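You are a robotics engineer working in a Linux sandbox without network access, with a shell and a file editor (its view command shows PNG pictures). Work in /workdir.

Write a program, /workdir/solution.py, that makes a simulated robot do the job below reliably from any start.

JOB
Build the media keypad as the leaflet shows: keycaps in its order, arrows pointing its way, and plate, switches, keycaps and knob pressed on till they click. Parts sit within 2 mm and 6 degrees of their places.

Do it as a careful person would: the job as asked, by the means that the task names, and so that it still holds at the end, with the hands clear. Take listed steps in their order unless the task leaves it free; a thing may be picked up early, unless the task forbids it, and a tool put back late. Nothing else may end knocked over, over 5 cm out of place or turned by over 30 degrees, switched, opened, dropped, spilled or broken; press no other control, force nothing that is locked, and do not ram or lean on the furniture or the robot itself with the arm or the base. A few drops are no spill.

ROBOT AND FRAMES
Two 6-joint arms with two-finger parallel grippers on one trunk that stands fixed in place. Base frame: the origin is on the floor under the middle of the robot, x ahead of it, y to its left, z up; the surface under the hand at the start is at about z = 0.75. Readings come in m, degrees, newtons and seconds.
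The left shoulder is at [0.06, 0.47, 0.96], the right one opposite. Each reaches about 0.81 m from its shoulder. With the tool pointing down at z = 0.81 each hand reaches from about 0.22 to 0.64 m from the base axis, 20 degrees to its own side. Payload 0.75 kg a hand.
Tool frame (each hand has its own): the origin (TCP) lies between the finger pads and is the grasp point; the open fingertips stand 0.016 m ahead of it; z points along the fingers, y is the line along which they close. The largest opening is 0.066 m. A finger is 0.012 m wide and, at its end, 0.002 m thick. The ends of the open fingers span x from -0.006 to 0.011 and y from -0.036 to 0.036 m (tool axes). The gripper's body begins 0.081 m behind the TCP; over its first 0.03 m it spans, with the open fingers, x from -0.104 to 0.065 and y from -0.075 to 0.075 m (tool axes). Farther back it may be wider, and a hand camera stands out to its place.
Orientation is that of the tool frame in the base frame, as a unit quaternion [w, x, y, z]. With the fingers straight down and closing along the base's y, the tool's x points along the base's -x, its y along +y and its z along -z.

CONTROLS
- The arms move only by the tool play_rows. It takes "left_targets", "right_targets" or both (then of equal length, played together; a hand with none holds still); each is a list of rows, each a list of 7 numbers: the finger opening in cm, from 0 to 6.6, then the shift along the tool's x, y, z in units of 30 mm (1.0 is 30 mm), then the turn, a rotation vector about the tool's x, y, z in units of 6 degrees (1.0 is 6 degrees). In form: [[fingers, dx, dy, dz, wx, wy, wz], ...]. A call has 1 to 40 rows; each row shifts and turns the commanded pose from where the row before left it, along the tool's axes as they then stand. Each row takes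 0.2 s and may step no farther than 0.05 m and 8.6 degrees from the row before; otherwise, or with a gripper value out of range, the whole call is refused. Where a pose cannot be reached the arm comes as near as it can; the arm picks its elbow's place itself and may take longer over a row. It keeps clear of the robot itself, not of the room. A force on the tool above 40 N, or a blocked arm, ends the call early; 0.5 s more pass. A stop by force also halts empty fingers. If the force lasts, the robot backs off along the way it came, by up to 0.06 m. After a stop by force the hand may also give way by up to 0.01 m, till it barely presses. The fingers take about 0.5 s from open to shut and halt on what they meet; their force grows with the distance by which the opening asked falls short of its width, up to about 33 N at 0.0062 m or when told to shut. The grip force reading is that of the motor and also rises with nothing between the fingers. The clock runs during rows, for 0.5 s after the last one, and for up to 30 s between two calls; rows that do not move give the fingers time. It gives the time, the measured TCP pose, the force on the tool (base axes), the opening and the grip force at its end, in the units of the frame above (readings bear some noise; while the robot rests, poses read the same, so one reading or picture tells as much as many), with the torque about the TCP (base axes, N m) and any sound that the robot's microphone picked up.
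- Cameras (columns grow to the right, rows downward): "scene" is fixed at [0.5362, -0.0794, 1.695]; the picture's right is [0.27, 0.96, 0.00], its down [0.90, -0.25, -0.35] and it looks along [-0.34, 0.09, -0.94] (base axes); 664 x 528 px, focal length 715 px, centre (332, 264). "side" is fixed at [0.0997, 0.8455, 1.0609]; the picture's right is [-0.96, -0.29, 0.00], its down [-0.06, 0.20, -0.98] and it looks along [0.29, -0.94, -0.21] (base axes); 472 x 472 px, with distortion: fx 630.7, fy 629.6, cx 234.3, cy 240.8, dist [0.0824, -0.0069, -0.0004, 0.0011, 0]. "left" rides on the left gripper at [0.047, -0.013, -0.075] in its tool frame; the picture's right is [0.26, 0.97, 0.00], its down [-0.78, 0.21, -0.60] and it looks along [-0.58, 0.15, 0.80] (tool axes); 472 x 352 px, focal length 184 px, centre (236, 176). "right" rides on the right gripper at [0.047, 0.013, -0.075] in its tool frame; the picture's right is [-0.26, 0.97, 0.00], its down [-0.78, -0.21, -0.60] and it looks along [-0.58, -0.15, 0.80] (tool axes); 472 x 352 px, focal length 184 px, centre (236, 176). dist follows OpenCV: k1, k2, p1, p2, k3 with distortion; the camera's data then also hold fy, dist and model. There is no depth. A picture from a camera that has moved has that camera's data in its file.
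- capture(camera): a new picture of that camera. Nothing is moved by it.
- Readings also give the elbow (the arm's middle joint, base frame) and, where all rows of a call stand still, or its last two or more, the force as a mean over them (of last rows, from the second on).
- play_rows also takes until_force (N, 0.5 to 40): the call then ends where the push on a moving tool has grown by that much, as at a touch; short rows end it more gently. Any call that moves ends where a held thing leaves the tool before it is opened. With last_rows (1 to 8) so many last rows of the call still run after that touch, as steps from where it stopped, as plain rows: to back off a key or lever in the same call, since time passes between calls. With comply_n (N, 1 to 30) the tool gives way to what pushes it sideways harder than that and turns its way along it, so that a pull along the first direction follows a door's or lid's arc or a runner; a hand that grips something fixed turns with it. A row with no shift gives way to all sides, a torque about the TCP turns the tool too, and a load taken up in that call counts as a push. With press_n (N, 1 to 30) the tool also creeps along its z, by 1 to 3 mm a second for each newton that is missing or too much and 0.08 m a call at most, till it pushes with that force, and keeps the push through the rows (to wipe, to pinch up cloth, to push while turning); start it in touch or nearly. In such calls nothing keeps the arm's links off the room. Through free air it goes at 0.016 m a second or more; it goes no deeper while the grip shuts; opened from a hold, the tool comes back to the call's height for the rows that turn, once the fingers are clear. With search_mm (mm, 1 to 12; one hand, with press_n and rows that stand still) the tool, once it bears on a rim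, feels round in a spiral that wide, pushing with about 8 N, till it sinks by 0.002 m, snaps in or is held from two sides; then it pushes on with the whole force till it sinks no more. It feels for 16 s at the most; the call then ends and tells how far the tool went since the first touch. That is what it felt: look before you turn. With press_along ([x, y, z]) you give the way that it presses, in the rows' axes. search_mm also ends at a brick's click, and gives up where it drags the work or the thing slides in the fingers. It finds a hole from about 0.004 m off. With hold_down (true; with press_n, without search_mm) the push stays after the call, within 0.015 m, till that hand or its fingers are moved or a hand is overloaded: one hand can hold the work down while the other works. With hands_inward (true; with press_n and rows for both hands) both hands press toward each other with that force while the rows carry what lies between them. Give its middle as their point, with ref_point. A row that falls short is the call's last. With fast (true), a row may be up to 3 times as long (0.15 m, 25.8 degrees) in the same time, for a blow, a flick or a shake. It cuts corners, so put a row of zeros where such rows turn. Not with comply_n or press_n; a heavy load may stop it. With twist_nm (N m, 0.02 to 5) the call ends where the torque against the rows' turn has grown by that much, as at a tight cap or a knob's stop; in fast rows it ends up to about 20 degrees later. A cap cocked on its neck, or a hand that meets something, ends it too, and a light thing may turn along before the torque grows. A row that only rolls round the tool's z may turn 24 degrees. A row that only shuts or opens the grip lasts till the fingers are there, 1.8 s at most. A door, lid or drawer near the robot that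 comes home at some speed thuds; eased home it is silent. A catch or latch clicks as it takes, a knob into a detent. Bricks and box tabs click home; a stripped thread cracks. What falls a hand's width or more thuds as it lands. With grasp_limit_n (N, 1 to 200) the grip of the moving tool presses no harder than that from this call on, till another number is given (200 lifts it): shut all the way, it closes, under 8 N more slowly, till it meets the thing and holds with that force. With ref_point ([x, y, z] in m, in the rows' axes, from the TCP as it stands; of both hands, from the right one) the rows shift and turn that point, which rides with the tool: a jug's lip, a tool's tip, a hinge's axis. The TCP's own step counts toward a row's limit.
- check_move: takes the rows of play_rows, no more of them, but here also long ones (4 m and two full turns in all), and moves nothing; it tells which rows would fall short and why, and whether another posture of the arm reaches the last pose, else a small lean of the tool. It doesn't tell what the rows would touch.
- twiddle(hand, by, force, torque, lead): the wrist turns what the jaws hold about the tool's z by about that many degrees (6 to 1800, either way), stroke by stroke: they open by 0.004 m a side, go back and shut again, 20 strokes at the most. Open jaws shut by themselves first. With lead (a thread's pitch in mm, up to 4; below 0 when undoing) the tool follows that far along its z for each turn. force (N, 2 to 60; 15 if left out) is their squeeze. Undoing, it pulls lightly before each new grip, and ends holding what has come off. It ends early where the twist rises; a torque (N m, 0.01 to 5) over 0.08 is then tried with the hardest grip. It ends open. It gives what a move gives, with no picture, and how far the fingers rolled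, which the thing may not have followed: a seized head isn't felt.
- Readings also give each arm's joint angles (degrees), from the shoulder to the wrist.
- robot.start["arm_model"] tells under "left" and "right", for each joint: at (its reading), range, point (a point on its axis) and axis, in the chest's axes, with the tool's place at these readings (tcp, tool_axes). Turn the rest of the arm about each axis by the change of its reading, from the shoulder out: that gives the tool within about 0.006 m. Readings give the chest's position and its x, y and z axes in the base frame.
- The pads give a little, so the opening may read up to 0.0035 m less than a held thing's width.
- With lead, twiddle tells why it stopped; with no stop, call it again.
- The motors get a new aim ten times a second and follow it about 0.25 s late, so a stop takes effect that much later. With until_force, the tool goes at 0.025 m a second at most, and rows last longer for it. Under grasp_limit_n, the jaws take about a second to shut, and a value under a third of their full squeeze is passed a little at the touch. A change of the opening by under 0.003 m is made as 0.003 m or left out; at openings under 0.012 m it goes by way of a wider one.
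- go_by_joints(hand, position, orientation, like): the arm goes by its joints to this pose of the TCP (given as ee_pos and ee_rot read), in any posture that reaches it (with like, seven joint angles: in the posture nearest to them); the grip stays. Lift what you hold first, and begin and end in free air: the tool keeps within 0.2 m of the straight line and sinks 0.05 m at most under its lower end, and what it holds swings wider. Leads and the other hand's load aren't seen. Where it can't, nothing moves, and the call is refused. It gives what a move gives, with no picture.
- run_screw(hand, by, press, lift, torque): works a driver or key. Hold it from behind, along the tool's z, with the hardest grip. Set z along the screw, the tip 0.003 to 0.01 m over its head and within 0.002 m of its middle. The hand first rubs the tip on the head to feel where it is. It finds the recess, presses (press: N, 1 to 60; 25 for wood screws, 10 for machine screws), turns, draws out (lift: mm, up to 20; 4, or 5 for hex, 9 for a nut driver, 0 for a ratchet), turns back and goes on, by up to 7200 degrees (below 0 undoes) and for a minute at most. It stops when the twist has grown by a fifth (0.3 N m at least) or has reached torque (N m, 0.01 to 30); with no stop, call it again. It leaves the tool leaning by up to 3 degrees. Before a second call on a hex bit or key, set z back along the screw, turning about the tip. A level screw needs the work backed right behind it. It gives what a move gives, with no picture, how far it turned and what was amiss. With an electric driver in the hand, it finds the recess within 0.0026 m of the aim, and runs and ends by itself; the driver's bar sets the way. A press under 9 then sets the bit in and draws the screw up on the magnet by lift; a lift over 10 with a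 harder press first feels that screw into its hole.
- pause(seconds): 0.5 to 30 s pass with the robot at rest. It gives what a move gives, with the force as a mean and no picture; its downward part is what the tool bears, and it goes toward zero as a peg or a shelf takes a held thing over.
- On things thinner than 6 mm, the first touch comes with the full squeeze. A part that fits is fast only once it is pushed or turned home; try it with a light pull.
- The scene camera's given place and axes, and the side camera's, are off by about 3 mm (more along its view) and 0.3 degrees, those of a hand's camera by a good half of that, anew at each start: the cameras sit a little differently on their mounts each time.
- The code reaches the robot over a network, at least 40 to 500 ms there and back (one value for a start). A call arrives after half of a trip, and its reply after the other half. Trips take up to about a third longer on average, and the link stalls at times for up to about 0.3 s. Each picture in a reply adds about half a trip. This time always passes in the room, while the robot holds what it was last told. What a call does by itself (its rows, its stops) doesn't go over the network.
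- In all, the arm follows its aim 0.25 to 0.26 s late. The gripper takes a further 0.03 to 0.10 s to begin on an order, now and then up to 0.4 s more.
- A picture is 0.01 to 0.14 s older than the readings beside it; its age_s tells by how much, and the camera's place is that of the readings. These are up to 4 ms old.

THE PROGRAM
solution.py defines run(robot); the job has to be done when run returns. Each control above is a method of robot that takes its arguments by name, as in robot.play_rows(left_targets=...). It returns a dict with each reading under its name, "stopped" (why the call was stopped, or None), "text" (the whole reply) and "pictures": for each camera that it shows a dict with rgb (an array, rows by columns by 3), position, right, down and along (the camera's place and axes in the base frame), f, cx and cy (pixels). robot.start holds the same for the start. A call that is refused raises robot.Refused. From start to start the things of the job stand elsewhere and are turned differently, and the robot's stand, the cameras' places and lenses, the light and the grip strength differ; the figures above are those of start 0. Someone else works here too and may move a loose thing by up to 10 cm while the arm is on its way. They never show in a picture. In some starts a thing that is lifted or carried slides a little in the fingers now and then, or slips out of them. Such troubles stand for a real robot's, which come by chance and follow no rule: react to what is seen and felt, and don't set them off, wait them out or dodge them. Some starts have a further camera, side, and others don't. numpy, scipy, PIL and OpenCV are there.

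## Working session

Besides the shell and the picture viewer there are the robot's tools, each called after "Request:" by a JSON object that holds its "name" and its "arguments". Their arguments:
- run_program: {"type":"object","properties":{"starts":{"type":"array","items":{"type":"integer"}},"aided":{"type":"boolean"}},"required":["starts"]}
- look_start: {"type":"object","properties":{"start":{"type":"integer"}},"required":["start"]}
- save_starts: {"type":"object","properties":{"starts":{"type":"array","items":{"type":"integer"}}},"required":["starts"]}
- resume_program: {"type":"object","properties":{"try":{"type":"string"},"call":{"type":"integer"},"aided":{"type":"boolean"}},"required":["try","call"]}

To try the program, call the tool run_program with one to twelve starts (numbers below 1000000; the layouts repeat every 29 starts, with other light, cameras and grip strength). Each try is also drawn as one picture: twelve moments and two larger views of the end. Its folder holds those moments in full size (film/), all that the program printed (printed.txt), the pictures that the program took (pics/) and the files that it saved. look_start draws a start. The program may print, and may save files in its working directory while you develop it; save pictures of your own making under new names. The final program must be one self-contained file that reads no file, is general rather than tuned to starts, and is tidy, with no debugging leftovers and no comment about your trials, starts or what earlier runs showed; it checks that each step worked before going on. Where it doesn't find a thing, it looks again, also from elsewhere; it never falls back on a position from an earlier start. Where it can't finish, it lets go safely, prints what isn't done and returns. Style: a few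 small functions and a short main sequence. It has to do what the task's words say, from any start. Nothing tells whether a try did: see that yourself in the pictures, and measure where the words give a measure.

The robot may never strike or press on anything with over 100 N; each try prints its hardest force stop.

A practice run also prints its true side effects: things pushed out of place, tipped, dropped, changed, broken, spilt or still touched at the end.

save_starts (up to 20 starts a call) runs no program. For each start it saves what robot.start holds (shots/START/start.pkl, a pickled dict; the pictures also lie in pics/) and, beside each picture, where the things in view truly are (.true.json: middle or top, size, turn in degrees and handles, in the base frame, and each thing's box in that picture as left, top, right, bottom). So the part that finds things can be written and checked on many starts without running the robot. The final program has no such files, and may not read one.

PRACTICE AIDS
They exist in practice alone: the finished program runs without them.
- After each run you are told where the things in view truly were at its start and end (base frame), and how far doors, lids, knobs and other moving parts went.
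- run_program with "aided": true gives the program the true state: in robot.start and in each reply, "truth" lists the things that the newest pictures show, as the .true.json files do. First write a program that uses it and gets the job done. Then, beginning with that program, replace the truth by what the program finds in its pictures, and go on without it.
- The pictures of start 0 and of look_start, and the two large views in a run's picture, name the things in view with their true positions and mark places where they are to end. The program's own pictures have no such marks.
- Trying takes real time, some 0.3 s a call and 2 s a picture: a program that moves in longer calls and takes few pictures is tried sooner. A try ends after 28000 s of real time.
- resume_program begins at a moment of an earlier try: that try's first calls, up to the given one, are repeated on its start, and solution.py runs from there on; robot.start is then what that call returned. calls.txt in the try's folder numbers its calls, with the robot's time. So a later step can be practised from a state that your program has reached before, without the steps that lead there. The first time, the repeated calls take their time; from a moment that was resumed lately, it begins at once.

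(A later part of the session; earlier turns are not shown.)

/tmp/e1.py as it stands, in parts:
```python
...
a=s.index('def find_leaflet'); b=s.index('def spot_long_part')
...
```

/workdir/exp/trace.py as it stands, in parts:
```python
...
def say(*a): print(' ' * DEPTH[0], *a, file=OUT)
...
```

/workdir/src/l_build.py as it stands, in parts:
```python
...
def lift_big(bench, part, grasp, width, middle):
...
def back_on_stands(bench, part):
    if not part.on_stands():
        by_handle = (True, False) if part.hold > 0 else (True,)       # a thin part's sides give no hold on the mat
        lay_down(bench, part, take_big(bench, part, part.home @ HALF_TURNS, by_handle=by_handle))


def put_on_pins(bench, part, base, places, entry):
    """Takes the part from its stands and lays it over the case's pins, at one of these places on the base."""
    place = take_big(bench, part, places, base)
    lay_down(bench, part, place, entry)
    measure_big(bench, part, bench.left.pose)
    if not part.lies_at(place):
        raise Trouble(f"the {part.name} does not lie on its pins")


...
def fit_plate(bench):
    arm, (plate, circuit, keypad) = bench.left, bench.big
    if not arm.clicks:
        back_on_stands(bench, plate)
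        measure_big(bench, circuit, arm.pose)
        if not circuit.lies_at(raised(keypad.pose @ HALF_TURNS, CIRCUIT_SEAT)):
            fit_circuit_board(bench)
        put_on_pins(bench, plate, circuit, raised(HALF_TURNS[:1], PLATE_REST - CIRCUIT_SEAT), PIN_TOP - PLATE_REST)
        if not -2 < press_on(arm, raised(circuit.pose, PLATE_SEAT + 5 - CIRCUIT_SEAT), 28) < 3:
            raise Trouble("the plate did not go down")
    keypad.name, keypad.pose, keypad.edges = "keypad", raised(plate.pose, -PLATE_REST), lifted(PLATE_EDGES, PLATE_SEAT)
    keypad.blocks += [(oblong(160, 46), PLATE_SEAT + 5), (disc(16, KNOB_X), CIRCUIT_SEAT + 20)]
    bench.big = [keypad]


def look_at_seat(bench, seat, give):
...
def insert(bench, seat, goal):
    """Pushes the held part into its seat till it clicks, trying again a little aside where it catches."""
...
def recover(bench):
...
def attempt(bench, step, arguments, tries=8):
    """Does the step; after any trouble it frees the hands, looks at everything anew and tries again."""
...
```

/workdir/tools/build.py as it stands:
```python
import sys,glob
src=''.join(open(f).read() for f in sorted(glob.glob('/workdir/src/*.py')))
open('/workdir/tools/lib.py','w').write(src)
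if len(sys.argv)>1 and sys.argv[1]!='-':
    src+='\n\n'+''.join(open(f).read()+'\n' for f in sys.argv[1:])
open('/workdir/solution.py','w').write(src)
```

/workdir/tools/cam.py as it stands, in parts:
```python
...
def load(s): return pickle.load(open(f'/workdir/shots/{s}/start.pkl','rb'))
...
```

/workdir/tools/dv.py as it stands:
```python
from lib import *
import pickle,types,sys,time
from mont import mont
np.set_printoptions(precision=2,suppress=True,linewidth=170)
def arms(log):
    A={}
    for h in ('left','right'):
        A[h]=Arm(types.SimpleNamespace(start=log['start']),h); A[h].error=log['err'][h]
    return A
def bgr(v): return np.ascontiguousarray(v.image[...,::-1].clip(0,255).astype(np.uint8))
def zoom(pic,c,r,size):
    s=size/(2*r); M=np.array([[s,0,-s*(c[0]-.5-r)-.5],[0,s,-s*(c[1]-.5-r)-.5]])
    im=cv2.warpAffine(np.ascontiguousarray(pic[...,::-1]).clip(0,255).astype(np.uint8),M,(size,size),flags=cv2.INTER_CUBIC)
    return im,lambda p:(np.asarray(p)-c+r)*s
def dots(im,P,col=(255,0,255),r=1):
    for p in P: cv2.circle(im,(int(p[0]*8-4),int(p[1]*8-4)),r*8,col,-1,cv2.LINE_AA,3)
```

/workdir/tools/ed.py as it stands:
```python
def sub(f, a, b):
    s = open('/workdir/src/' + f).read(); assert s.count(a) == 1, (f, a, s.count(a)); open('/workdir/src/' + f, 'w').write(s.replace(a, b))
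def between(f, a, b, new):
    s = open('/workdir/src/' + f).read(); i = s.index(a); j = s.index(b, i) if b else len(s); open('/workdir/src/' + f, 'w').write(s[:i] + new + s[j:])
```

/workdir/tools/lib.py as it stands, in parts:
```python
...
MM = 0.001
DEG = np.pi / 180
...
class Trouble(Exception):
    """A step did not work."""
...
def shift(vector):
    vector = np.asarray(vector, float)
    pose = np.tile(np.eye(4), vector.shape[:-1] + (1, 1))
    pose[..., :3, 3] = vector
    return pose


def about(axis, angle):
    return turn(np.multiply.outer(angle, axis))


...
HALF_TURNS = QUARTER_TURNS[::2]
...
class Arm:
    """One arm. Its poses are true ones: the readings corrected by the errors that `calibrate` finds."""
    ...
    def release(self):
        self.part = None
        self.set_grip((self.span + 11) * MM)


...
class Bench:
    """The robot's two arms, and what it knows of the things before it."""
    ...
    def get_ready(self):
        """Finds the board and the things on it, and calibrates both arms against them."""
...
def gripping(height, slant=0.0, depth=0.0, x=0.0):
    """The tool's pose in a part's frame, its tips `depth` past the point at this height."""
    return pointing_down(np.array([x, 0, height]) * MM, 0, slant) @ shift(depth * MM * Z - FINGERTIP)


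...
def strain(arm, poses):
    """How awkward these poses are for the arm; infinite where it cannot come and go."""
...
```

View /workdir/tmp/a.png

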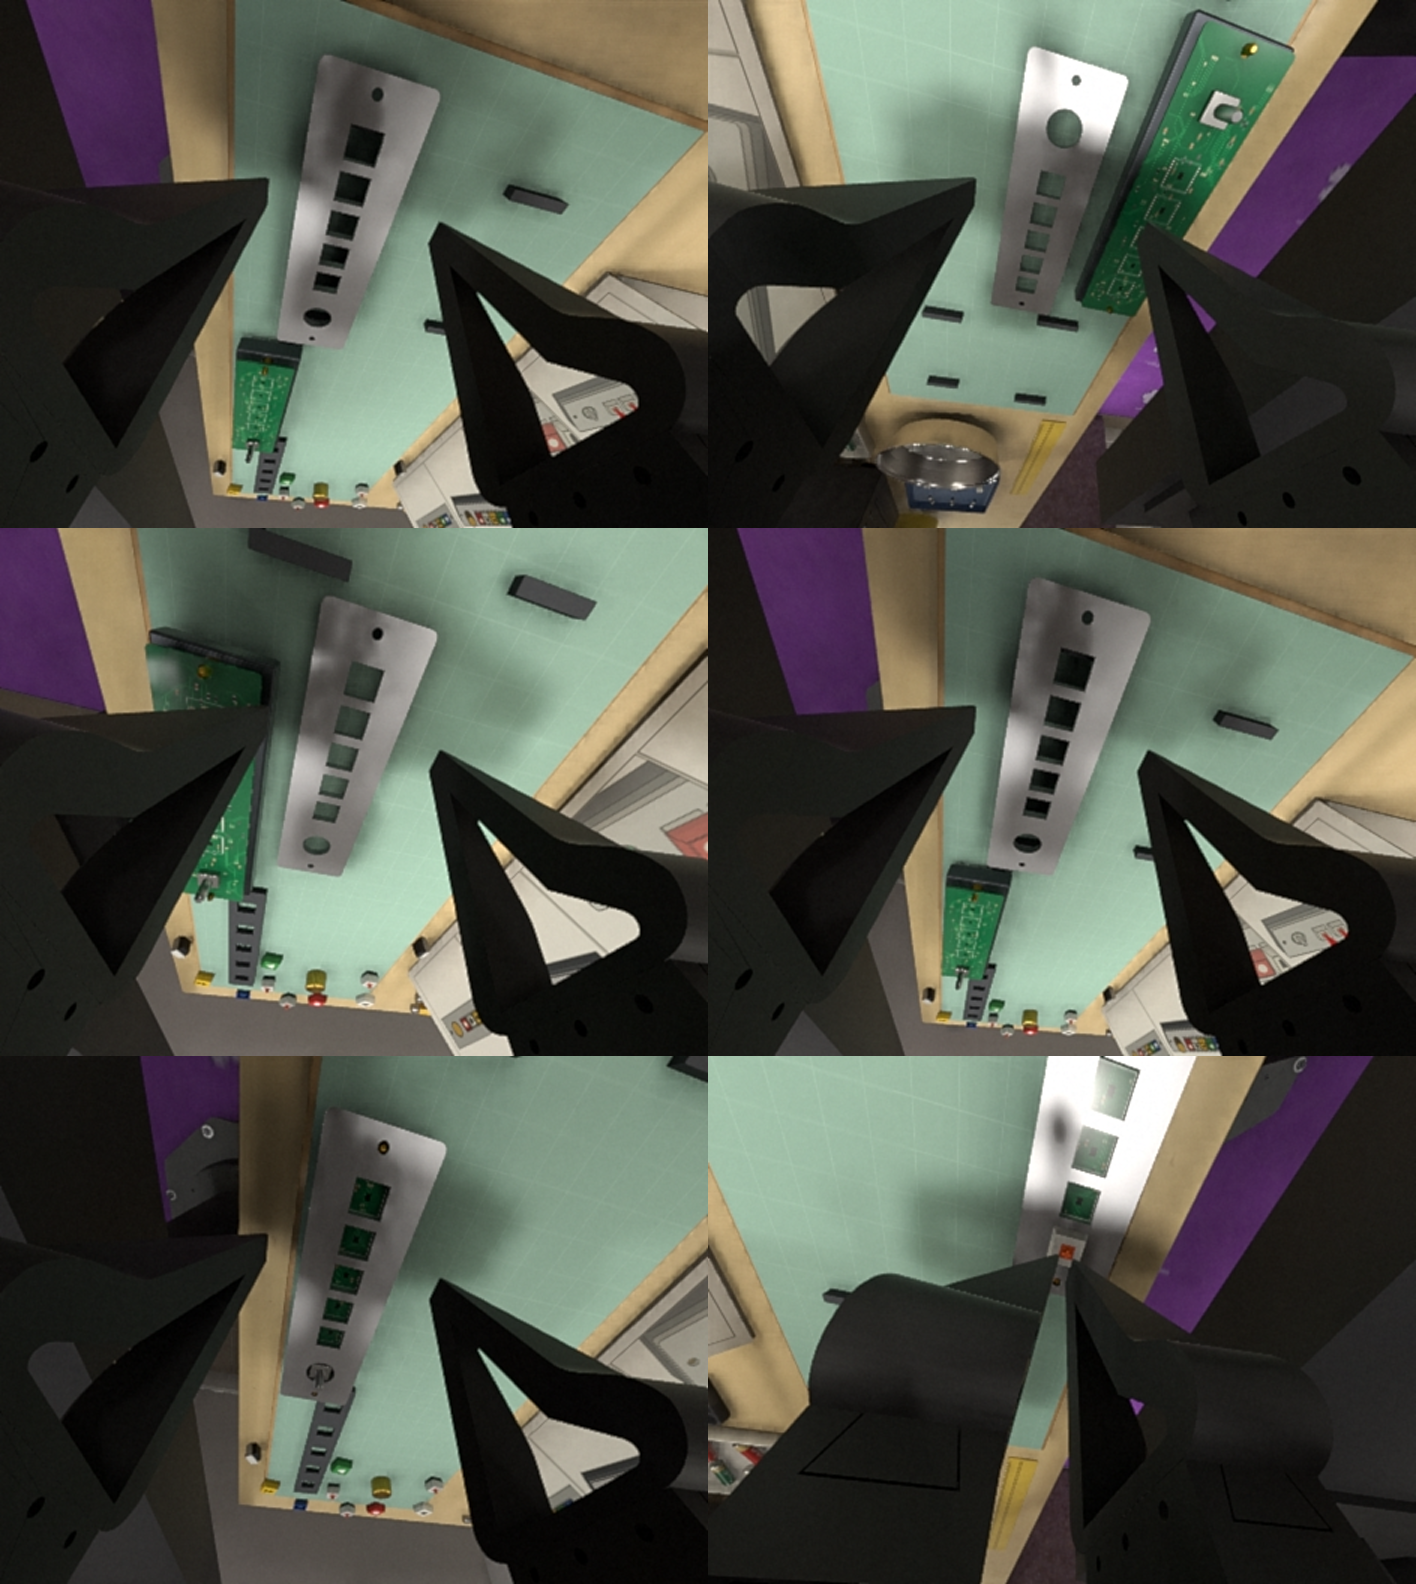

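```bash
cd /workdir/tools && cat > /tmp/edit2.py <<'EOF'
import sys; sys.path.insert(0, '/workdir/tools')
from ed import *
sub('l_build.py', '''def put_on_pins(bench''', '''def turn_over(bench, plate):
    """Lifts the plate off its stands by one end, so that it hangs from the fingertips, and lays it down the other way."""
    arm, arc = bench.left, np.array([90, 80, 65, 50, 35, 20, 8, 0]) * DEG
    x, height, lean = np.c_[[68, plate.hold, 0], [68, 165, 0], [80, 165, -45],
                            [80 - 148 * np.cos(arc), 138 * np.sin(arc) + 2, -45 * np.sin(arc) ** 2]]
    way = shift(np.c_[x, 0 * x, height] * MM) @ about(Y, lean * DEG)
    ways = [end @ way @ hand @ gripping(0) for end in HALF_TURNS for hand in HALF_TURNS]
    grasp, *way = min(ways, key=lambda way: strain(arm, plate.pose @ way).clip(0, 99).sum())
    lift_big(bench, plate, grasp, plate.width, grasp[:3, 3] * [1, 0, 0])
    for pose in way:
        arm.slide(plate.pose @ pose)
    arm.release()


def put_on_pins(bench''')
sub('l_build.py', '''            raise Trouble("the plate did not go down")
''', '''            raise Trouble("the plate did not go down")
    if not arm.clicks:              # both its faces look alike, but it only clicks the right way up
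        back_on_stands(bench, plate)
        turn_over(bench, plate)
        raise Trouble("the plate did not click")
''')
EOF
python3 /tmp/edit2.py; cd .. && cat > exp/e44.py <<'EOF'
def peek(tag):
    t = SPY.capture(camera='scene')['truth']; PICS.pop()
    say('PEEK', tag, [(x['centre'], x['yaw'], x['tilt']) for x in t if 'plate' in x['name']])
slide2_ = Arm.slide
def slide(a, goal, step=15 * MM):
    slide2_(a, goal, step)
    if sys._getframe(1).f_code.co_name == 'turn_over' and sys._getframe(2).f_code.co_name == 'main': peek('z%.0f w%.1f F%s' % (a.pose[2, 3] / MM, a.width / MM, a.force))
Arm.slide = slide
def main(robot):
    bench = Bench(robot); bench.get_ready()
    try: turn_over(bench, bench.plate)
    except Trouble as e: print(e)
    recover(bench); peek('after')
    attempt(bench, fit_circuit_board, []); attempt(bench, fit_plate, [], 4); peek('end'); print('clicks', bench.left.clicks)
EOF
python3 tools/build.py exp/trace.py exp/e44.py && cd tools && python3 - <<'EOF'
from dv import *
arc = np.array([90, 80, 65, 50, 35, 20, 8, 0]) * DEG
x, height, lean = np.c_[[68, .3, 0], [68, 165, 0], [80, 165, -45], [80 - 148 * np.cos(arc), 138 * np.sin(arc) + 2, -45 * np.sin(arc) ** 2]]
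print(x, height, lean)
way = shift(np.c_[x, 0 * x, height] * MM) @ about(Y, lean * DEG)
import glob
for f in sorted(glob.glob('/workdir/runs/100_*/ck5?.pkl')):
    S = pickle.load(open(f, 'rb')); a = Arm.__new__(Arm); vars(a).update(S['arms'][0]); P = S['parts'][1]['pose']
    print(P[:3, 3], [round(strain(a, P @ end @ way @ hand @ gripping(0)).clip(0, 99).sum()) for end in HALF_TURNS for hand in HALF_TURNS])
EOF
```

```text
[ 68.    68.    80.    80.    54.3   17.45 -15.13 -41.23 -59.07 -66.56 -68.  ] [  0.3  165.   165.   140.   137.9  127.07 107.71  81.15  49.2   21.21   2.  ] [  0.     0.   -45.   -45.   -43.64 -36.96 -26.41 -14.8   -5.26  -0.87  -0.  ]
[0.28 0.35 0.77] [24, 24, 16, 16]
[0.29 0.26 0.77] [17, 18, 12, 12]
[0.29 0.41 0.77] [21, 21, 17, 17]
[0.3  0.31 0.77] [19, 20, 13, 13]
[0.34 0.3  0.77] [14, 14, 11, 11]
[0.34 0.26 0.77] [13, 13, 11, 11]
[0.3  0.41 0.77] [21, 22, 17, 17]
[0.35 0.41 0.77] [16, 16, 14, 14]
[0.29 0.35 0.77] [20, 20, 14, 14]
[0.33 0.26 0.77] [13, 13, 11, 11]
```

```bash
cd /workdir && ls && ls src exp | head -80 && wc -l src/*.py solution.py && cat exp/e44.py
```

```text
bak
exp
pics
runs
shots
solution.py
src
start0
tmp
tools
exp:
c1.py
common.py
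drop.py
e1.py
e10.py
e11.py
e12.py
e13.py
e14.py
e15.py
e16.py
e17.py
e18.py
e19.py
e2.py
e20.py
e21.py
e22.py
e23.py
e24.py
e25.py
e26.py
e27.py
e28.py
e29.py
e3.py
e30.py
e31.py
e32.py
e33.py
e34.py
e4.py
e40.py
e41.py
e42.py
e43.py
e44.py
e5.py
e6.py
e7.py
e8.py
e9.py
trace.py

src:
a_base.py
b_shapes.py
c_view.py
d_arm.py
e_room.py
f_bench.py
g_cal.py
h_parts.py
i_bench.py
j_plan.py
k_handle.py
l_build.py
   130 src/a_base.py
   173 src/b_shapes.py
   136 src/c_view.py
   189 src/d_arm.py
    74 src/e_room.py
    89 src/f_bench.py
    34 src/g_cal.py
   152 src/h_parts.py
   188 src/i_bench.py
   133 src/j_plan.py
   177 src/k_handle.py
   427 src/l_build.py
  2026 solution.py
  3928 total
def peek(tag):
    t = SPY.capture(camera='scene')['truth']; PICS.pop()
    say('PEEK', tag, [(x['centre'], x['yaw'], x['tilt']) for x in t if 'plate' in x['name']])
slide2_ = Arm.slide
def slide(a, goal, step=15 * MM):
    slide2_(a, goal, step)
    if sys._getframe(1).f_code.co_name == 'turn_over' and sys._getframe(2).f_code.co_name == 'main': peek('z%.0f w%.1f F%s' % (a.pose[2, 3] / MM, a.width / MM, a.force))
Arm.slide = slide
def main(robot):
    bench = Bench(robot); bench.get_ready()
    try: turn_over(bench, bench.plate)
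    except Trouble as e: print(e)
    recover(bench); peek('after')
    attempt(bench, fit_circuit_board, []); attempt(bench, fit_plate, [], 4); peek('end'); print('clicks', bench.left.clicks)
```

```bash
cd /workdir && cat src/k_handle.py src/l_build.py
```

```text
# ---------------------------------------------------------------- looking at small parts and moving them

def look_at(bench, arm, point, distance, earlier=()):
    """A view of the point with the fingers this far from it, from another side than the earlier views."""
    relief = bench.relief()
    yaw, lean = np.mgrid[0:360:15, -40:41:20].reshape(2, -1) * DEG
    poses = np.concatenate([pointing_down(point, yaw, lean) @ shift(np.array([x, 0, -distance]) * MM) for x in (-8, -45)])
    sights = unit((poses @ arm.true_mount())[:, :3, 3] - point)
    cost = abs(arm.joints_for(poses) - arm.joints).max(1) + 100 * ~arm.reaches(poses) + np.repeat([0, 4], len(yaw))
    cost -= relief.room(carry(raised(poses, -10), hand_points(45 * MM)))
    cost += 8 * np.maximum(0, np.arccos(sights[:, 2]) - (45 if earlier else 25) * DEG)
    for view in earlier:
        cost += 8 * np.maximum(0, 35 * DEG - np.arccos(np.clip(sights @ unit(view.pose[:3, 3] - point), -1, 1)))
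    arm.grip = 45 * MM
    travel(arm, poses[np.argmin(cost)], relief)
    return arm.look()


def inspect(bench, thing):
    """Finds out what the thing is and how it lies, or strikes it from the list."""
    left, right = [gap(thing.point, arm.shoulder) for arm in bench.arms]
    arm = bench.use(bench.left if left < max(0.58, right) else bench.right)
    floors = [bench.board] + [raised(bench.board, 6.2)] * bench.over_rack(thing.point)
    views = [bench.note_loose(look_at(bench, arm, thing.point, 50), thing.point)]
    while thing in bench.loose and len(views) < 4:
        views.append(bench.note_loose(look_at(bench, arm, thing.point, 50, views), thing.point))
        found = [reading for floor in floors for reading in readings(views, floor, thing.point, [thing.kind] if thing.kind else KINDS)]
        for kind in {kind for _, kind, _ in found if PROPPED in kind.rests}:
            found += propped_readings(views, bench.board, thing.point, kind)
        score, kind, pose = max(found, key=lambda reading: reading[0], default=(0, None, None))
        if score < 0.3:
            break
        rivals = [rival for rival, other, lie in found
                  if other is not kind or lie[:3, 2] @ pose[:3, 2] < 0.95 or abs(lie[2, 3] - pose[2, 3]) > 4 * MM]
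        if len(views) == 4 or score > max(rivals, default=0) + 0.1:
            thing.kind, thing.pose, thing.point = kind, pose, centre(kind, pose)
            bench.loose = [other for other in bench.loose if other is thing or gap(other.point, thing.point) > 8 * MM]
            return
    bench.loose = [other for other in bench.loose if other is not thing]


def overviews(bench, arms):
    """Pictures of the whole table, each searched for loose parts: the scene camera's, then those of these hands."""
    yield bench.survey()
    for arm in arms:
        for x, y in itertools.product((-230, -100, 30) if arm is bench.left else (290, 160), (-55, 55)):
            yield bench.note_loose(look_at(bench, bench.use(arm), carry(bench.board, np.array([x, y, 0]) * MM), 100))


def find(bench, kind, count=1):
    """A loose part of this kind whose pose is known. It looks on till it has seen `count` of them."""
    for _ in itertools.chain([None], overviews(bench, bench.arms)):
        for _ in range(20):
            known, unknown = [[thing for thing in bench.loose if thing.kind is wanted] for wanted in (kind, None)]
            if len(known) >= count and known[-1].pose is not None:
                return known[-1]
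            if len(known) >= count:
                inspect(bench, known[-1])
            elif unknown:               # glare can hide a colour, so it may be any of them
                inspect(bench, max(unknown, key=lambda thing: resemblance(kind, thing.paints)))
    raise Missing(f"a {kind.name} is missing")


def measure_held(arm, view):
    """Brings the pose of the held small part up to date from this picture, and checks which way its mark points."""
    arm.check_hold()
    kind, guess, fits = arm.part, arm.pose @ arm.held, []
    frame = moved_to(arm.pose, centre(kind, guess))
    for swings, spread, doubt in (([0], (1.5, 0.7, 1, 2, 4, 2), 0), ([-20, 0, 20], (3, 1, 2, 3, 6, 3), 0.05)):
        for swing, (turned, alias) in itertools.product(swings, enumerate(kind.aliases)):
            pose, quality = locate(view, kind.edges, frame @ about(Y, swing * DEG) @ inv(frame) @ guess @ alias, spread, frame)
            fits.append((quality - doubt - 0.04 * bool(turned), pose))
        score, pose = max(fits, key=lambda fit: fit[0])
        if score > 0.3:
            break
    arm.held = inv(arm.pose) @ pose


def reach_for(bench, arm, thing, grasp, width):
    """Puts the open fingers around the part; gives the part's pose as it was seen last."""
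    arm.grip = width + 10 * MM
    travel(bench.use(arm), backed(thing.pose @ grasp, APPROACH), bench.relief())
    view = bench.note_loose(arm.look(), thing.point)
    pose, quality = locate(view, thing.kind.edges, thing.pose, (2.5, 2.5, 0.2, 1, 1, 3), shift(thing.point))
    if quality < 0.15 or thing not in bench.loose:
        raise Trouble(f"the {thing.kind.name} is no longer where it was")
    arm.grip, goal = width, pose @ grasp
    arm.shunned.append(goal)
    arm.slide(backed(goal, 15), 5 * MM)
    arm.settle(backed(goal, 12), goal[:3, 2], MM)
    unloaded = arm.force[2]
    arm.slide(goal, 3 * MM)
    miss = (inv(arm.pose) @ goal)[:3, 3] / MM
    if miss[2] > 2.5 and arm.force[2] > unloaded + 6:
        raise Trouble(f"the fingers met something on their way to the {thing.kind.name}")
    if np.linalg.norm(miss) > 1.2:
        arm.play([arm.aim + np.clip(arm.joints_for(goal) - arm.joints, -0.5 * DEG, 0.5 * DEG)])
    bench.loose.remove(thing)
    return pose


def pick_up(bench, arm, thing, grasp):
    kind, pose = thing.kind, reach_for(bench, arm, thing, grasp, opening(thing.kind))
    first = arm.pose
    for deeper in (1.8, 3.3, 4.8) * (kind is SWITCH):
        arm.set_grip(0)
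        if arm.width > 14.25 * MM:          # else the fingers are on its sloping lid, from where it can shoot out
            break
        arm.set_grip(opening(kind))
        arm.slide(backed(first, -deeper), MM)
    arm.take(kind, pose, kind.width, kind.middle * MM * Z)
    arm.slide(raised(backed(arm.pose, 10), 20))
    measure_held(arm, arm.look())


def set_down(bench, arm):
    """Sets the held part down on a free spot, turned as far toward upright as the hand can; gives it as a loose thing."""
    kind, held, relief = arm.part, arm.held, bench.relief()
    slant = np.arctan2(held[0, 2], -held[2, 2]) / DEG
    tool = Regrasps(bench, kind, relief).best_placing(bench.arms.index(arm), slant)
    pose = grounded(kind, shift(tool[:3, 3] - centre(kind, tool @ held)) @ tool @ held, MAT_Z)
    goal = pose @ inv(held)
    travel(arm, raised(backed(goal, 12), 12), relief)
    arm.slide(backed(goal, 10))
    arm.settle(backed(goal, 6), goal[:3, 2], MM)
    arm.check_hold()
    arm.slide(backed(goal, -1), 2 * MM)
    arm.release()
    bench.loose.append(Thing(centre(kind, pose), None, kind))
    arm.slide(backed(goal, APPROACH))
    return bench.loose[-1]


def move_into_the_open(bench, thing, arm, grasp, width):
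    """Carries a hemmed-in part to a free spot as it lies."""
    pose = reach_for(bench, arm, thing, grasp, width)
    arm.set_grip(0)
    level = flat(*centre(thing.kind, pose), np.arctan2(-arm.pose[0, 1], arm.pose[1, 1]))
    width, corners = max(arm.width / MM, 9), carry(inv(level) @ pose, thing.kind.corners)
    arm.take(replace(thing.kind, width=width, middle=0, rests=(0,), corners=corners), level, width, corners.mean(0))
    arm.slide(raised(backed(arm.pose, 10), 20))
    set_down(bench, arm).kind = thing.kind


def make_room(bench, thing, worth):
    """Moves the part, or else a neighbour, into the open if that takes less effort than `worth`; tells whether it did."""
    near = sorted(bench.loose, key=lambda other: gap(other.point, thing.point))
    for other in [other for other in near if gap(other.point, thing.point) < 45 * MM]:
        if other.pose is None:
            inspect(bench, other)
        if other not in bench.loose:
            return True
        arm, grasp, cost, width = choose_any_grasp(bench, other)
        if cost < worth:
            move_into_the_open(bench, other, arm, grasp, width)
            return True
    return False


def fetch(bench, kind, seat):
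    """Gets a part of this kind upright into the left hand; gives the tool's pose that would seat it."""
    for moves in range(12):
        thing = find(bench, kind)
        arm, grasp, cost = choose_grasp(bench, thing, bench.keypad.pose @ seat, 3 * moves)
        if cost > 18 + 3 * moves and make_room(bench, thing, cost - 6):
            continue
        if cost == np.inf:
            raise Missing(f"no hand can get at the {kind.name}")
        pick_up(bench, arm, thing, grasp)
        if arm is bench.left and carry(inv(arm.held), FINGERTIP)[2] / MM > kind.hold - 3.5:
            tools = [tool for tool in seated_tools(bench, seat) if strain(arm, tool) < np.inf]
            if tools:
                return min(tools, key=lambda tool: strain(arm, tool))
        set_down(bench, arm)
    raise Trouble(f"the {kind.name} would not come upright")


# ---------------------------------------------------------------- moving the long parts

CIRCUIT_SEAT, PLATE_SEAT, PLATE_REST, PIN_TOP = 19.2, 20.6, 21.5, 25
KEY_TWINS = shift(KEY_X[:, None, None] * MM * X) @ HALF_TURNS @ shift(-KEY_X[2] * MM * X)     # moves that lay key on key
ASIDE = np.array([(0, 0)] * 5 + [(size * x, size * y) for size in (0.8, 1.6) for x, y in ((1, 0), (-1, 0), (0, 1), (0, -1))]) * MM


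def lower(arm, goal, entry):
    """Lowers the held part, which meets its counterpart `entry` mm above the goal; gives how many mm above it stays."""
    arm.settle(raised(goal, entry + 2.5), -Z)
    for height in np.linspace(entry - 2, -1, 2 if entry < 8 else 4):
        arm.slide(raised(goal, height), 1.5 * MM)
        above = (arm.pose - goal)[2, 3] / MM
        if above > height + 5:
            break
    return above


def look_along(bench, part, tool, height):
    """A picture of the whole length of a long part, with the hand turned as `tool` is if that can be."""
    arm, level = bench.use(bench.left), flat(*carry(part.pose, np.median(part.edges[:, 2]) * Z), yaw_of(part.pose))
    offsets, faults = np.array([[-38, 25], [-18, 40], [2, 10]]), np.array([[0, 8], [4, 10], [8, 16]])     # along it and across
    poses = np.array([level @ QUARTER_TURNS[i] @ gripping(height, x=x[i % 2]) for x in offsets for i in range(4)])
    arm.grip, relief = 62 * MM, bench.relief()
    costs = effort(arm, poses, relief, arm.grip) - 20 * poses[:, :3, 0] @ tool[:3, 0] + np.tile(faults, 2).ravel()
    if costs.min() == np.inf:
        raise Trouble(f"the left hand cannot get over the {part.name}")
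    travel(arm, poses[np.argmin(costs)], relief)
    return arm.look()


def measure_big(bench, part, tool):
    view = look_along(bench, part, tool, 30)
    (pose, quality), (_, reversed_quality) = [locate(view, part.edges, guess, (3, 3, 1, 0.3, 0.6, 1)) for guess in part.pose @ HALF_TURNS]
    if quality < max(0.3, reversed_quality - 0.08):
        part.lost = True
        raise Trouble(f"the {part.name} is no longer where it was")
    part.pose = pose


def fit_leaning(bench, part, guess, eye):
    """Looks closely at a part whose height and tilt a view from afar left open; gives how well it fits, and its pose."""
    part.pose, ray = guess, eye - guess[:3, 3]
    view = look_along(bench, part, guess, 50)
    height, roll, pitch = np.mgrid[-5:26:5, -15:16:15, -12:13:4].reshape(3, -1)
    guesses = shift(np.outer(height, ray / ray[2] * MM)) @ guess @ turn(np.c_[roll, pitch, 0 * roll] * DEG) @ HALF_TURNS[:, None]
    for _ in range(2):
        fits = [refine([view], part.edges, each, (2, 2, 2, 5, 2, 1.5)) for each in guesses.reshape(-1, 4, 4)]
        pose, quality = max(fits, key=lambda fit: fit[1])
        guesses = pose @ KEY_TWINS
    return quality + 0.3 * part.painted(view, part.paint_in(view, bench.board), pose), pose


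def find_big(bench, part):
    """Finds a long part that fell or was moved: roughly from afar, then with the hand camera."""
    fits = [(0, part.pose)]
    for view in overviews(bench, [bench.left]):
        for guess in bench.spot_big(view, part):
            with suppress(Trouble):
                fits.append(fit_leaning(bench, part, guess, view.pose[:3, 3]))
            score, part.pose = max(fits, key=lambda fit: fit[0])
            if score > 0.8 - 0.05 * len(fits):
                part.lost = False
                return
    raise Trouble(f"the {part.name} is not to be found")


def measure_held_big(arm):
    """Brings the pose of the held long part up to date; it may have swung about the fingertips."""
    arm.check_hold()
    view, fits = arm.look(), []
    for swing in (0, -6, 6, -12, 12, -18, 18, -25, 25):
        guess = arm.pose @ shift(FINGERTIP) @ about(Y, swing * DEG) @ shift(-FINGERTIP) @ arm.held
        pose, quality = locate(view, arm.part.edges, guess, (2.5, 1, 1.5, 1, 2, 1))
        fits.append((quality - 0.05 * bool(swing), pose))
        if quality > 0.45:
            break
    arm.held = inv(arm.pose) @ max(fits, key=lambda fit: fit[0])[1]


def lay_down(bench, part, place, entry=6):
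    """Lays the held long part on the place, trying again a little aside where it catches."""
    arm = bench.left
    travel(arm, raised(place @ inv(arm.held), 25), bench.relief(without=part))
    for aside in ASIDE:
        arm.slide(raised(place @ inv(arm.held), entry + 7))
        measure_held_big(arm)
        goal = place @ shift([*aside, 0]) @ inv(arm.held)
        if lower(arm, goal, entry) < entry / 2 + 0.5:
            break
    arm.release()
    part.pose, part.lost = place, False
    arm.slide(backed(goal, 35))


def choose_big_grasp(bench, part, places, by_handle, off_middle):
    """The least cost of taking a long part to one of the places; that place's number; the grasp, its width and middle."""
    arm, steps = bench.left, np.arange(-2, 3)
    x, width, hold = part.handle if by_handle else (0, part.width, part.hold)
    if by_handle:
        grasps = shift(x * MM * X) @ QUARTER_TURNS[1::2] @ gripping(hold, 10 * steps[:, None] * DEG)
    else:
        grasps = HALF_TURNS @ shift(15 * steps[:, None, None] * MM * X) @ gripping(hold)
    grasps = grasps.reshape(-1, 4, 4)
    costs = effort(arm, raised(part.pose @ grasps, 5), bench.relief(without=part), (width + 12) * MM).clip(0, 99)
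    costs += strain(arm, part.pose @ grasps) + (np.repeat(steps, 2) - off_middle * np.sign(-grasps[:, 0, 0])) ** 2
    costs = costs + strain(arm, places[:, None] @ grasps)
    place, grasp = np.unravel_index(np.argmin(costs), costs.shape)
    return costs.min(), place, grasps[grasp], width, np.array([x, 0, hold + 2]) * MM


def lift_big(bench, part, grasp, width, middle):
    arm = bench.left
    measure_big(bench, part, part.pose @ grasp)
    arm.grip, goal = (width + 12) * MM, part.pose @ grasp
    arm.shunned.append(goal)
    travel(arm, backed(goal, APPROACH), bench.relief())
    arm.slide(backed(goal, 16))
    arm.settle(backed(goal, 10), goal[:3, 2], MM)
    arm.slide(goal, 3 * MM)
    part.lost = True
    arm.take(part, part.pose, width, middle)
    arm.slide(raised(arm.pose, 40))


def take_big(bench, part, places, base=None, by_handle=(False,), off_middle=0):
    """Lifts a long part for the handiest of these places, which lie on the part `base` if one is given; gives that place."""
    frame = lambda: base.pose if base else np.eye(4)
    options = [choose_big_grasp(bench, part, frame() @ places, way, off_middle) for way in by_handle]
    cost, number, grasp, width, middle = min(options, key=lambda option: option[0])
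    if cost == np.inf:
        part.lost = True
        raise Trouble(f"the left hand cannot get at the {part.name}")
    if base:
        measure_big(bench, base, base.pose @ places[number] @ grasp)
    lift_big(bench, part, grasp, width, middle)
    return frame() @ places[number]


def too_far(bench, poses):
    """By how many mm the keypad at these poses would lie beyond where the left hand works well."""
    return np.maximum(gap(carry(poses, at_height(oblong(110, 1), 0)), bench.left.shoulder).max(-1) / MM - 520, 0)


def mat_places(bench, part, relief):
    """Places for a long part on the mat, the one under it first, and what each costs for being cramped."""
    x, y, yaw = np.mgrid[-200:100:8, -70:71:8, 0:180:15].reshape(3, -1)
    places = bench.board @ shift(np.c_[x, y, 0 * x] * MM) @ about(Z, yaw * DEG)
    places = np.vstack([[flat(*part.pose[:2, 3], MAT_Z, yaw_of(part.pose))], places])
    body = carry(places, at_height(np.vstack([along_outline(oblong(160, y), 8) for y in (1, 24, 46)]), 1))
    room = relief.room(body)
    costs = 16 * np.exp(-room / 3)
    costs[1:] += 999 * ((room < 2) | (off_board(bench.board, body).max(1) > 0))[1:]
    return places, costs


def handy_places(bench, elsewhere=False):
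    """A clear place for the keypad within good reach, either way round, and as near as may be to where it is."""
    places, costs = mat_places(bench, bench.keypad, bench.relief(without=None if elsewhere else bench.keypad))
    costs += too_far(bench, places) / 5 + gap(places[:, :3, 3], places[0, :3, 3]) / (50 * MM)
    return places[np.argmin(costs)] @ HALF_TURNS


def draw_keypad_near(bench):
    keypad = bench.keypad
    if too_far(bench, keypad.pose) > 40:
        places = handy_places(bench)
        if too_far(bench, places[0]) < too_far(bench, keypad.pose) - 10:
            lay_down(bench, keypad, take_big(bench, keypad, places))


def tip_off(bench, off_middle, elsewhere):
    """Tilts the keypad to both sides, low over the mat, so that whatever lies loose on it slides off."""
    arm, keypad = bench.left, bench.keypad
    place = take_big(bench, keypad, handy_places(bench, elsewhere), off_middle=off_middle)
    relief = bench.relief(without=keypad)
    x, y, height, yaw = np.mgrid[-200:201:25, -20:21:20, 70:101:15, 0:360:30].reshape(4, -1)
    spots = carry(bench.board, np.c_[x, y, height] * MM)
    apart = gap(spots[:, None], carry(place, keypad.corners)).min(1) / MM
    for side in (-1, 1):
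        points = np.vstack([hand_points(arm.width), carry(arm.held, keypad.corners)])
        poses = pointing_down(spots, yaw * DEG) @ about(X, side * np.array([[0], [25], [50], [70]]) * DEG)
        q = arm.joints_for(poses)
        able = ((q > LOWEST + np.array([0, 0, 32, 0, 30, 0]) * DEG) & (q < HIGHEST) & (abs(q - q[0]) < 2)).all((0, 2))
        able[able] = (relief.room(carry(raised(poses[1:, able], -12), points)) >= 3).all(0)
        best = np.argmax(999 * able + np.minimum(apart, 110) - height - abs(x) / 5 - abs(y) / 2)
        if able[best]:
            travel(arm, poses[0, best], relief)
            arm.play(arm.aim_for(q[[1, 2, 3, 3, 3, 3, 3, 3, 2, 1, 0], best]))
            measure_held_big(arm)
    lay_down(bench, keypad, place)
    bench.survey()


def back_on_stands(bench, part):
    if not part.on_stands():
        by_handle = (True, False) if part.hold > 0 else (True,)       # a thin part's sides give no hold on the mat
        lay_down(bench, part, take_big(bench, part, part.home @ HALF_TURNS, by_handle=by_handle))


def turn_over(bench, plate):
    """Lifts the plate off its stands by one end, so that it hangs from the fingertips, and lays it down the other way."""
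    arm, arc = bench.left, np.array([90, 80, 65, 50, 35, 20, 8, 0]) * DEG
    x, height, lean = np.c_[[68, plate.hold, 0], [68, 165, 0], [80, 165, -45],
                            [80 - 148 * np.cos(arc), 138 * np.sin(arc) + 2, -45 * np.sin(arc) ** 2]]
    way = shift(np.c_[x, 0 * x, height] * MM) @ about(Y, lean * DEG)
    ways = [end @ way @ hand @ gripping(0) for end in HALF_TURNS for hand in HALF_TURNS]
    grasp, *way = min(ways, key=lambda way: strain(arm, plate.pose @ way).clip(0, 99).sum())
    lift_big(bench, plate, grasp, plate.width, grasp[:3, 3] * [1, 0, 0])
    for pose in way:
        arm.slide(plate.pose @ pose)
    arm.release()


def put_on_pins(bench, part, base, places, entry):
    """Takes the part from its stands and lays it over the case's pins, at one of these places on the base."""
    place = take_big(bench, part, places, base)
    lay_down(bench, part, place, entry)
    measure_big(bench, part, bench.left.pose)
    if not part.lies_at(place):
        raise Trouble(f"the {part.name} does not lie on its pins")


# ---------------------------------------------------------------- building the keypad

def push_till_click(arm, most, clicks):
    """Pushes down with up to about `most` newtons till more than `clicks` were heard; gives the lowest z of the tool."""
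    rest, levels = arm.joints, [arm.pose[2, 3]]
    with suppress(Stopped):
        for force in range(14, most + 1, 6):
            if arm.clicks <= clicks and np.ptp(levels) < 7 * MM:
                arm.push(rest, force, 3)
                levels.append(arm.pose[2, 3])
    arm.push(rest, 0)
    return min(levels)


def press_on(arm, top, width, force=56):
    """Presses on this spot with the fingertips this far apart; gives how many mm they sank below it, or 0 if it clicked."""
    poses, clicks = top @ HALF_TURNS @ gripping(0), arm.clicks
    goal = poses[np.argmin(abs(arm.joints_for(poses) - arm.joints).max(1))]
    arm.slide(raised(goal, 14))
    arm.set_grip(width * MM)
    arm.settle(raised(goal, 7), -Z)
    arm.slide(goal, 2 * MM)
    lowest = push_till_click(arm, force, clicks)
    arm.slide(raised(goal, 20))
    return 0 if arm.clicks > clicks else (goal[2, 3] - lowest) / MM


def lifted(edges, height, x=0):
    return edges + np.pad([x * MM, 0, height * MM], (0, 13))


def fit_circuit_board(bench):
    back_on_stands(bench, bench.circuit)
    draw_keypad_near(bench)
    put_on_pins(bench, bench.circuit, bench.keypad, raised(HALF_TURNS, CIRCUIT_SEAT), PIN_TOP - CIRCUIT_SEAT)


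def fit_plate(bench):
    arm, (plate, circuit, keypad) = bench.left, bench.big
    if not arm.clicks:
        back_on_stands(bench, plate)
        measure_big(bench, circuit, arm.pose)
        if not circuit.lies_at(raised(keypad.pose @ HALF_TURNS, CIRCUIT_SEAT)):
            fit_circuit_board(bench)
        put_on_pins(bench, plate, circuit, raised(HALF_TURNS[:1], PLATE_REST - CIRCUIT_SEAT), PIN_TOP - PLATE_REST)
        if not -2 < press_on(arm, raised(circuit.pose, PLATE_SEAT + 5 - CIRCUIT_SEAT), 28) < 3:
            raise Trouble("the plate did not go down")
    if not arm.clicks:              # both its faces look alike, but it only clicks the right way up
        back_on_stands(bench, plate)
        turn_over(bench, plate)
        raise Trouble("the plate did not click")
    keypad.name, keypad.pose, keypad.edges = "keypad", raised(plate.pose, -PLATE_REST), lifted(PLATE_EDGES, PLATE_SEAT)
    keypad.blocks += [(oblong(160, 46), PLATE_SEAT + 5), (disc(16, KNOB_X), CIRCUIT_SEAT + 20)]
    bench.big = [keypad]


def look_at_seat(bench, seat, give):
    """Measures the held part and the keypad in one picture; gives the keypad's pose, whose height may `give` so many mm."""
    arm, keypad = bench.left, bench.keypad
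    view = arm.look()
    measure_held(arm, view)
    view.hide(carry(inv(arm.true_mount()) @ arm.held, arm.part.corners))
    pose, quality = locate(view, keypad.edges, keypad.pose, (2, 2, give, 0.4, 0.4, 1), keypad.pose @ seat)
    if quality < 0.25:
        keypad.lost = True
        raise Trouble("the keypad is no longer where it was")
    return pose


def line_up(bench, seat, goal):
    """Holds the part over its seat and looks at both; gives a better goal for the tool."""
    arm = bench.left
    arm.slide(raised(goal, arm.part.entry + 6))
    bench.keypad.pose = look_at_seat(bench, seat, 0.5)
    for tool in seated_tools(bench, seat):
        if tool[:3, 0] @ goal[:3, 0] > 0.8:
            return tool
    raise Trouble(f"the {arm.part.name} has turned in the fingers")


def has_entered(bench, seat, leeway):
    """Whether a picture shows the held part near enough to its seat to be pushed home."""
    arm = bench.left
    x, y, z = (inv(look_at_seat(bench, seat, 2) @ seat) @ arm.pose @ arm.held)[:3, 3] / MM
    return np.hypot(x, y) + max(z, 0) < arm.part.play + leeway


def sits_true(bench, kind, seat, share):
    """Whether a picture shows this share of the edges of such a part, squarely in the seat."""
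    view, keypad = bench.left.look(), bench.keypad
    place = locate(view, keypad.edges, keypad.pose, (2, 2, 2, 0.4, 0.4, 1), keypad.pose @ seat)[0] @ seat
    pose, quality = locate(view, kind.edges, place, (2, 2, 0.3, 1, 1, 2))
    return quality > share and gap(pose[:3, 3], place[:3, 3]) < 1.5 * MM


def press_home(bench, kind, seat):
    """Presses on the part in the seat; tells whether it clicked, or else both feels and looks right."""
    arm, clicks = bench.left, bench.left.clicks
    firm = -2 < press_on(arm, raised(bench.keypad.pose @ seat, kind.top), kind.width - 10) < 3
    return arm.clicks > clicks or firm and sits_true(bench, kind, seat, 0.3)


def has_stayed(bench, kind, seat):
    """Whether a part that clicked is still in its seat: plainly to be seen there, or else to be felt."""
    top = raised(bench.keypad.pose @ seat, kind.top)
    return sits_true(bench, kind, seat, 0.5) or -6 < press_on(bench.left, top, kind.width - 10, 14) < 3


def insert(bench, seat, goal):
    """Pushes the held part into its seat till it clicks, trying again a little aside where it catches."""
    arm, keypad, kind = bench.left, bench.keypad, bench.left.part
    travel(arm, raised(goal, kind.entry + 20), bench.relief(without=keypad))
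    for tried, aside in enumerate(ASIDE):
        goal, clicks = line_up(bench, seat, goal), arm.clicks
        lower(arm, shift(rotate(keypad.pose, np.r_[aside, 0])) @ goal, kind.entry)
        if arm.clicks > clicks or has_entered(bench, seat, tried / 4):
            push_till_click(arm, 32, clicks)
            if arm.clicks > clicks or has_entered(bench, seat, tried / 4 + 0.3):
                break
    else:
        raise Trouble(f"the {kind.name} would not go in")
    arm.release()
    arm.slide(raised(goal, 22))
    if not (arm.clicks > clicks and has_stayed(bench, kind, seat) or press_home(bench, kind, seat)):
        raise Trouble(f"the {kind.name} is not fast in its seat")


def put_right(bench, kind, seat):
    """Clears the keypad of loose parts. If one has stayed in the seat, presses it home; tells whether one has."""
    bench.tips += 1
    tip_off(bench, np.sign(seat[0, 3]) * (-1) ** bench.tips, elsewhere=bench.tips > 1)      # the part may lie under it
    measure_big(bench, bench.keypad, bench.keypad.pose @ gripping(0))
    return press_home(bench, kind, seat)


def fit_small(bench, kind, x):
    keypad, seat = bench.keypad, shift(np.array([x, 0, kind.seat]) * MM)
    draw_keypad_near(bench)
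    try:
        if bench.wary:
            find(bench, kind, sum(KEY_X >= x) if kind is SWITCH else 1)
        bench.wary = False
        insert(bench, seat, fetch(bench, kind, seat))
    except Missing:
        if not put_right(bench, kind, seat):
            raise
    own = lifted(kind.edges, kind.seat, x)
    covered = (abs(keypad.edges[:, :2] / MM - [x, 0]) < kind.width / 2 + 0.5).all(1)
    keypad.edges = np.vstack([keypad.edges[~covered], own[own[:, 2] > (PLATE_SEAT + 5.1) * MM]])
    keypad.blocks.append((oblong(kind.width, x=x), kind.seat + kind.corners[:, 2].max() / MM))


# ---------------------------------------------------------------- the whole job

def free_hands(bench):
    """Lifts both hands clear and puts down what they hold."""
    for arm in bench.arms:
        if arm.part and not arm.holds():
            arm.release()
        arm.slide(raised(arm.pose, 30))
        if isinstance(arm.part, Big):
            lay_down(bench, arm.part, arm.part.pose)
        elif arm.part:
            set_down(bench, arm)


def recover(bench):
    bench.wary = True
    free_hands(bench)
    for part in bench.big:
        if part.lost:
            find_big(bench, part)
    bench.survey()


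def attempt(bench, step, arguments, tries=8):
    """Does the step; after any trouble it frees the hands, looks at everything anew and tries again."""
    for tried in range(1, tries + 1):
        try:
            if tried > 1 and step is not Bench.get_ready:
                recover(bench)
            return step(bench, *arguments)
        except Trouble:
            if tried == tries:
                raise


def run(robot):
    bench = Bench(robot)
    steps = [("finding the parts", Bench.get_ready), ("the circuit board", fit_circuit_board), ("the plate", fit_plate)]
    steps += [(f"switch {number}", fit_small, SWITCH, x) for number, x in enumerate(KEY_X, 1)]
    steps += [(f"the {kind.name}", fit_small, kind, x) for kind, x in zip(KEYCAPS + [KNOB], [*KEY_X, KNOB_X])]
    for done, (_, step, *arguments) in enumerate(steps):
        try:
            attempt(bench, step, arguments)
        except Trouble as trouble:
            print(f"Stopped, as {trouble}. Not done:", ", ".join(name for name, *_ in steps[done:]))
            if not done:
                return
            with suppress(Trouble):
                free_hands(bench)
            break
    with suppress(Trouble):
        bench.park(*bench.arms)
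```

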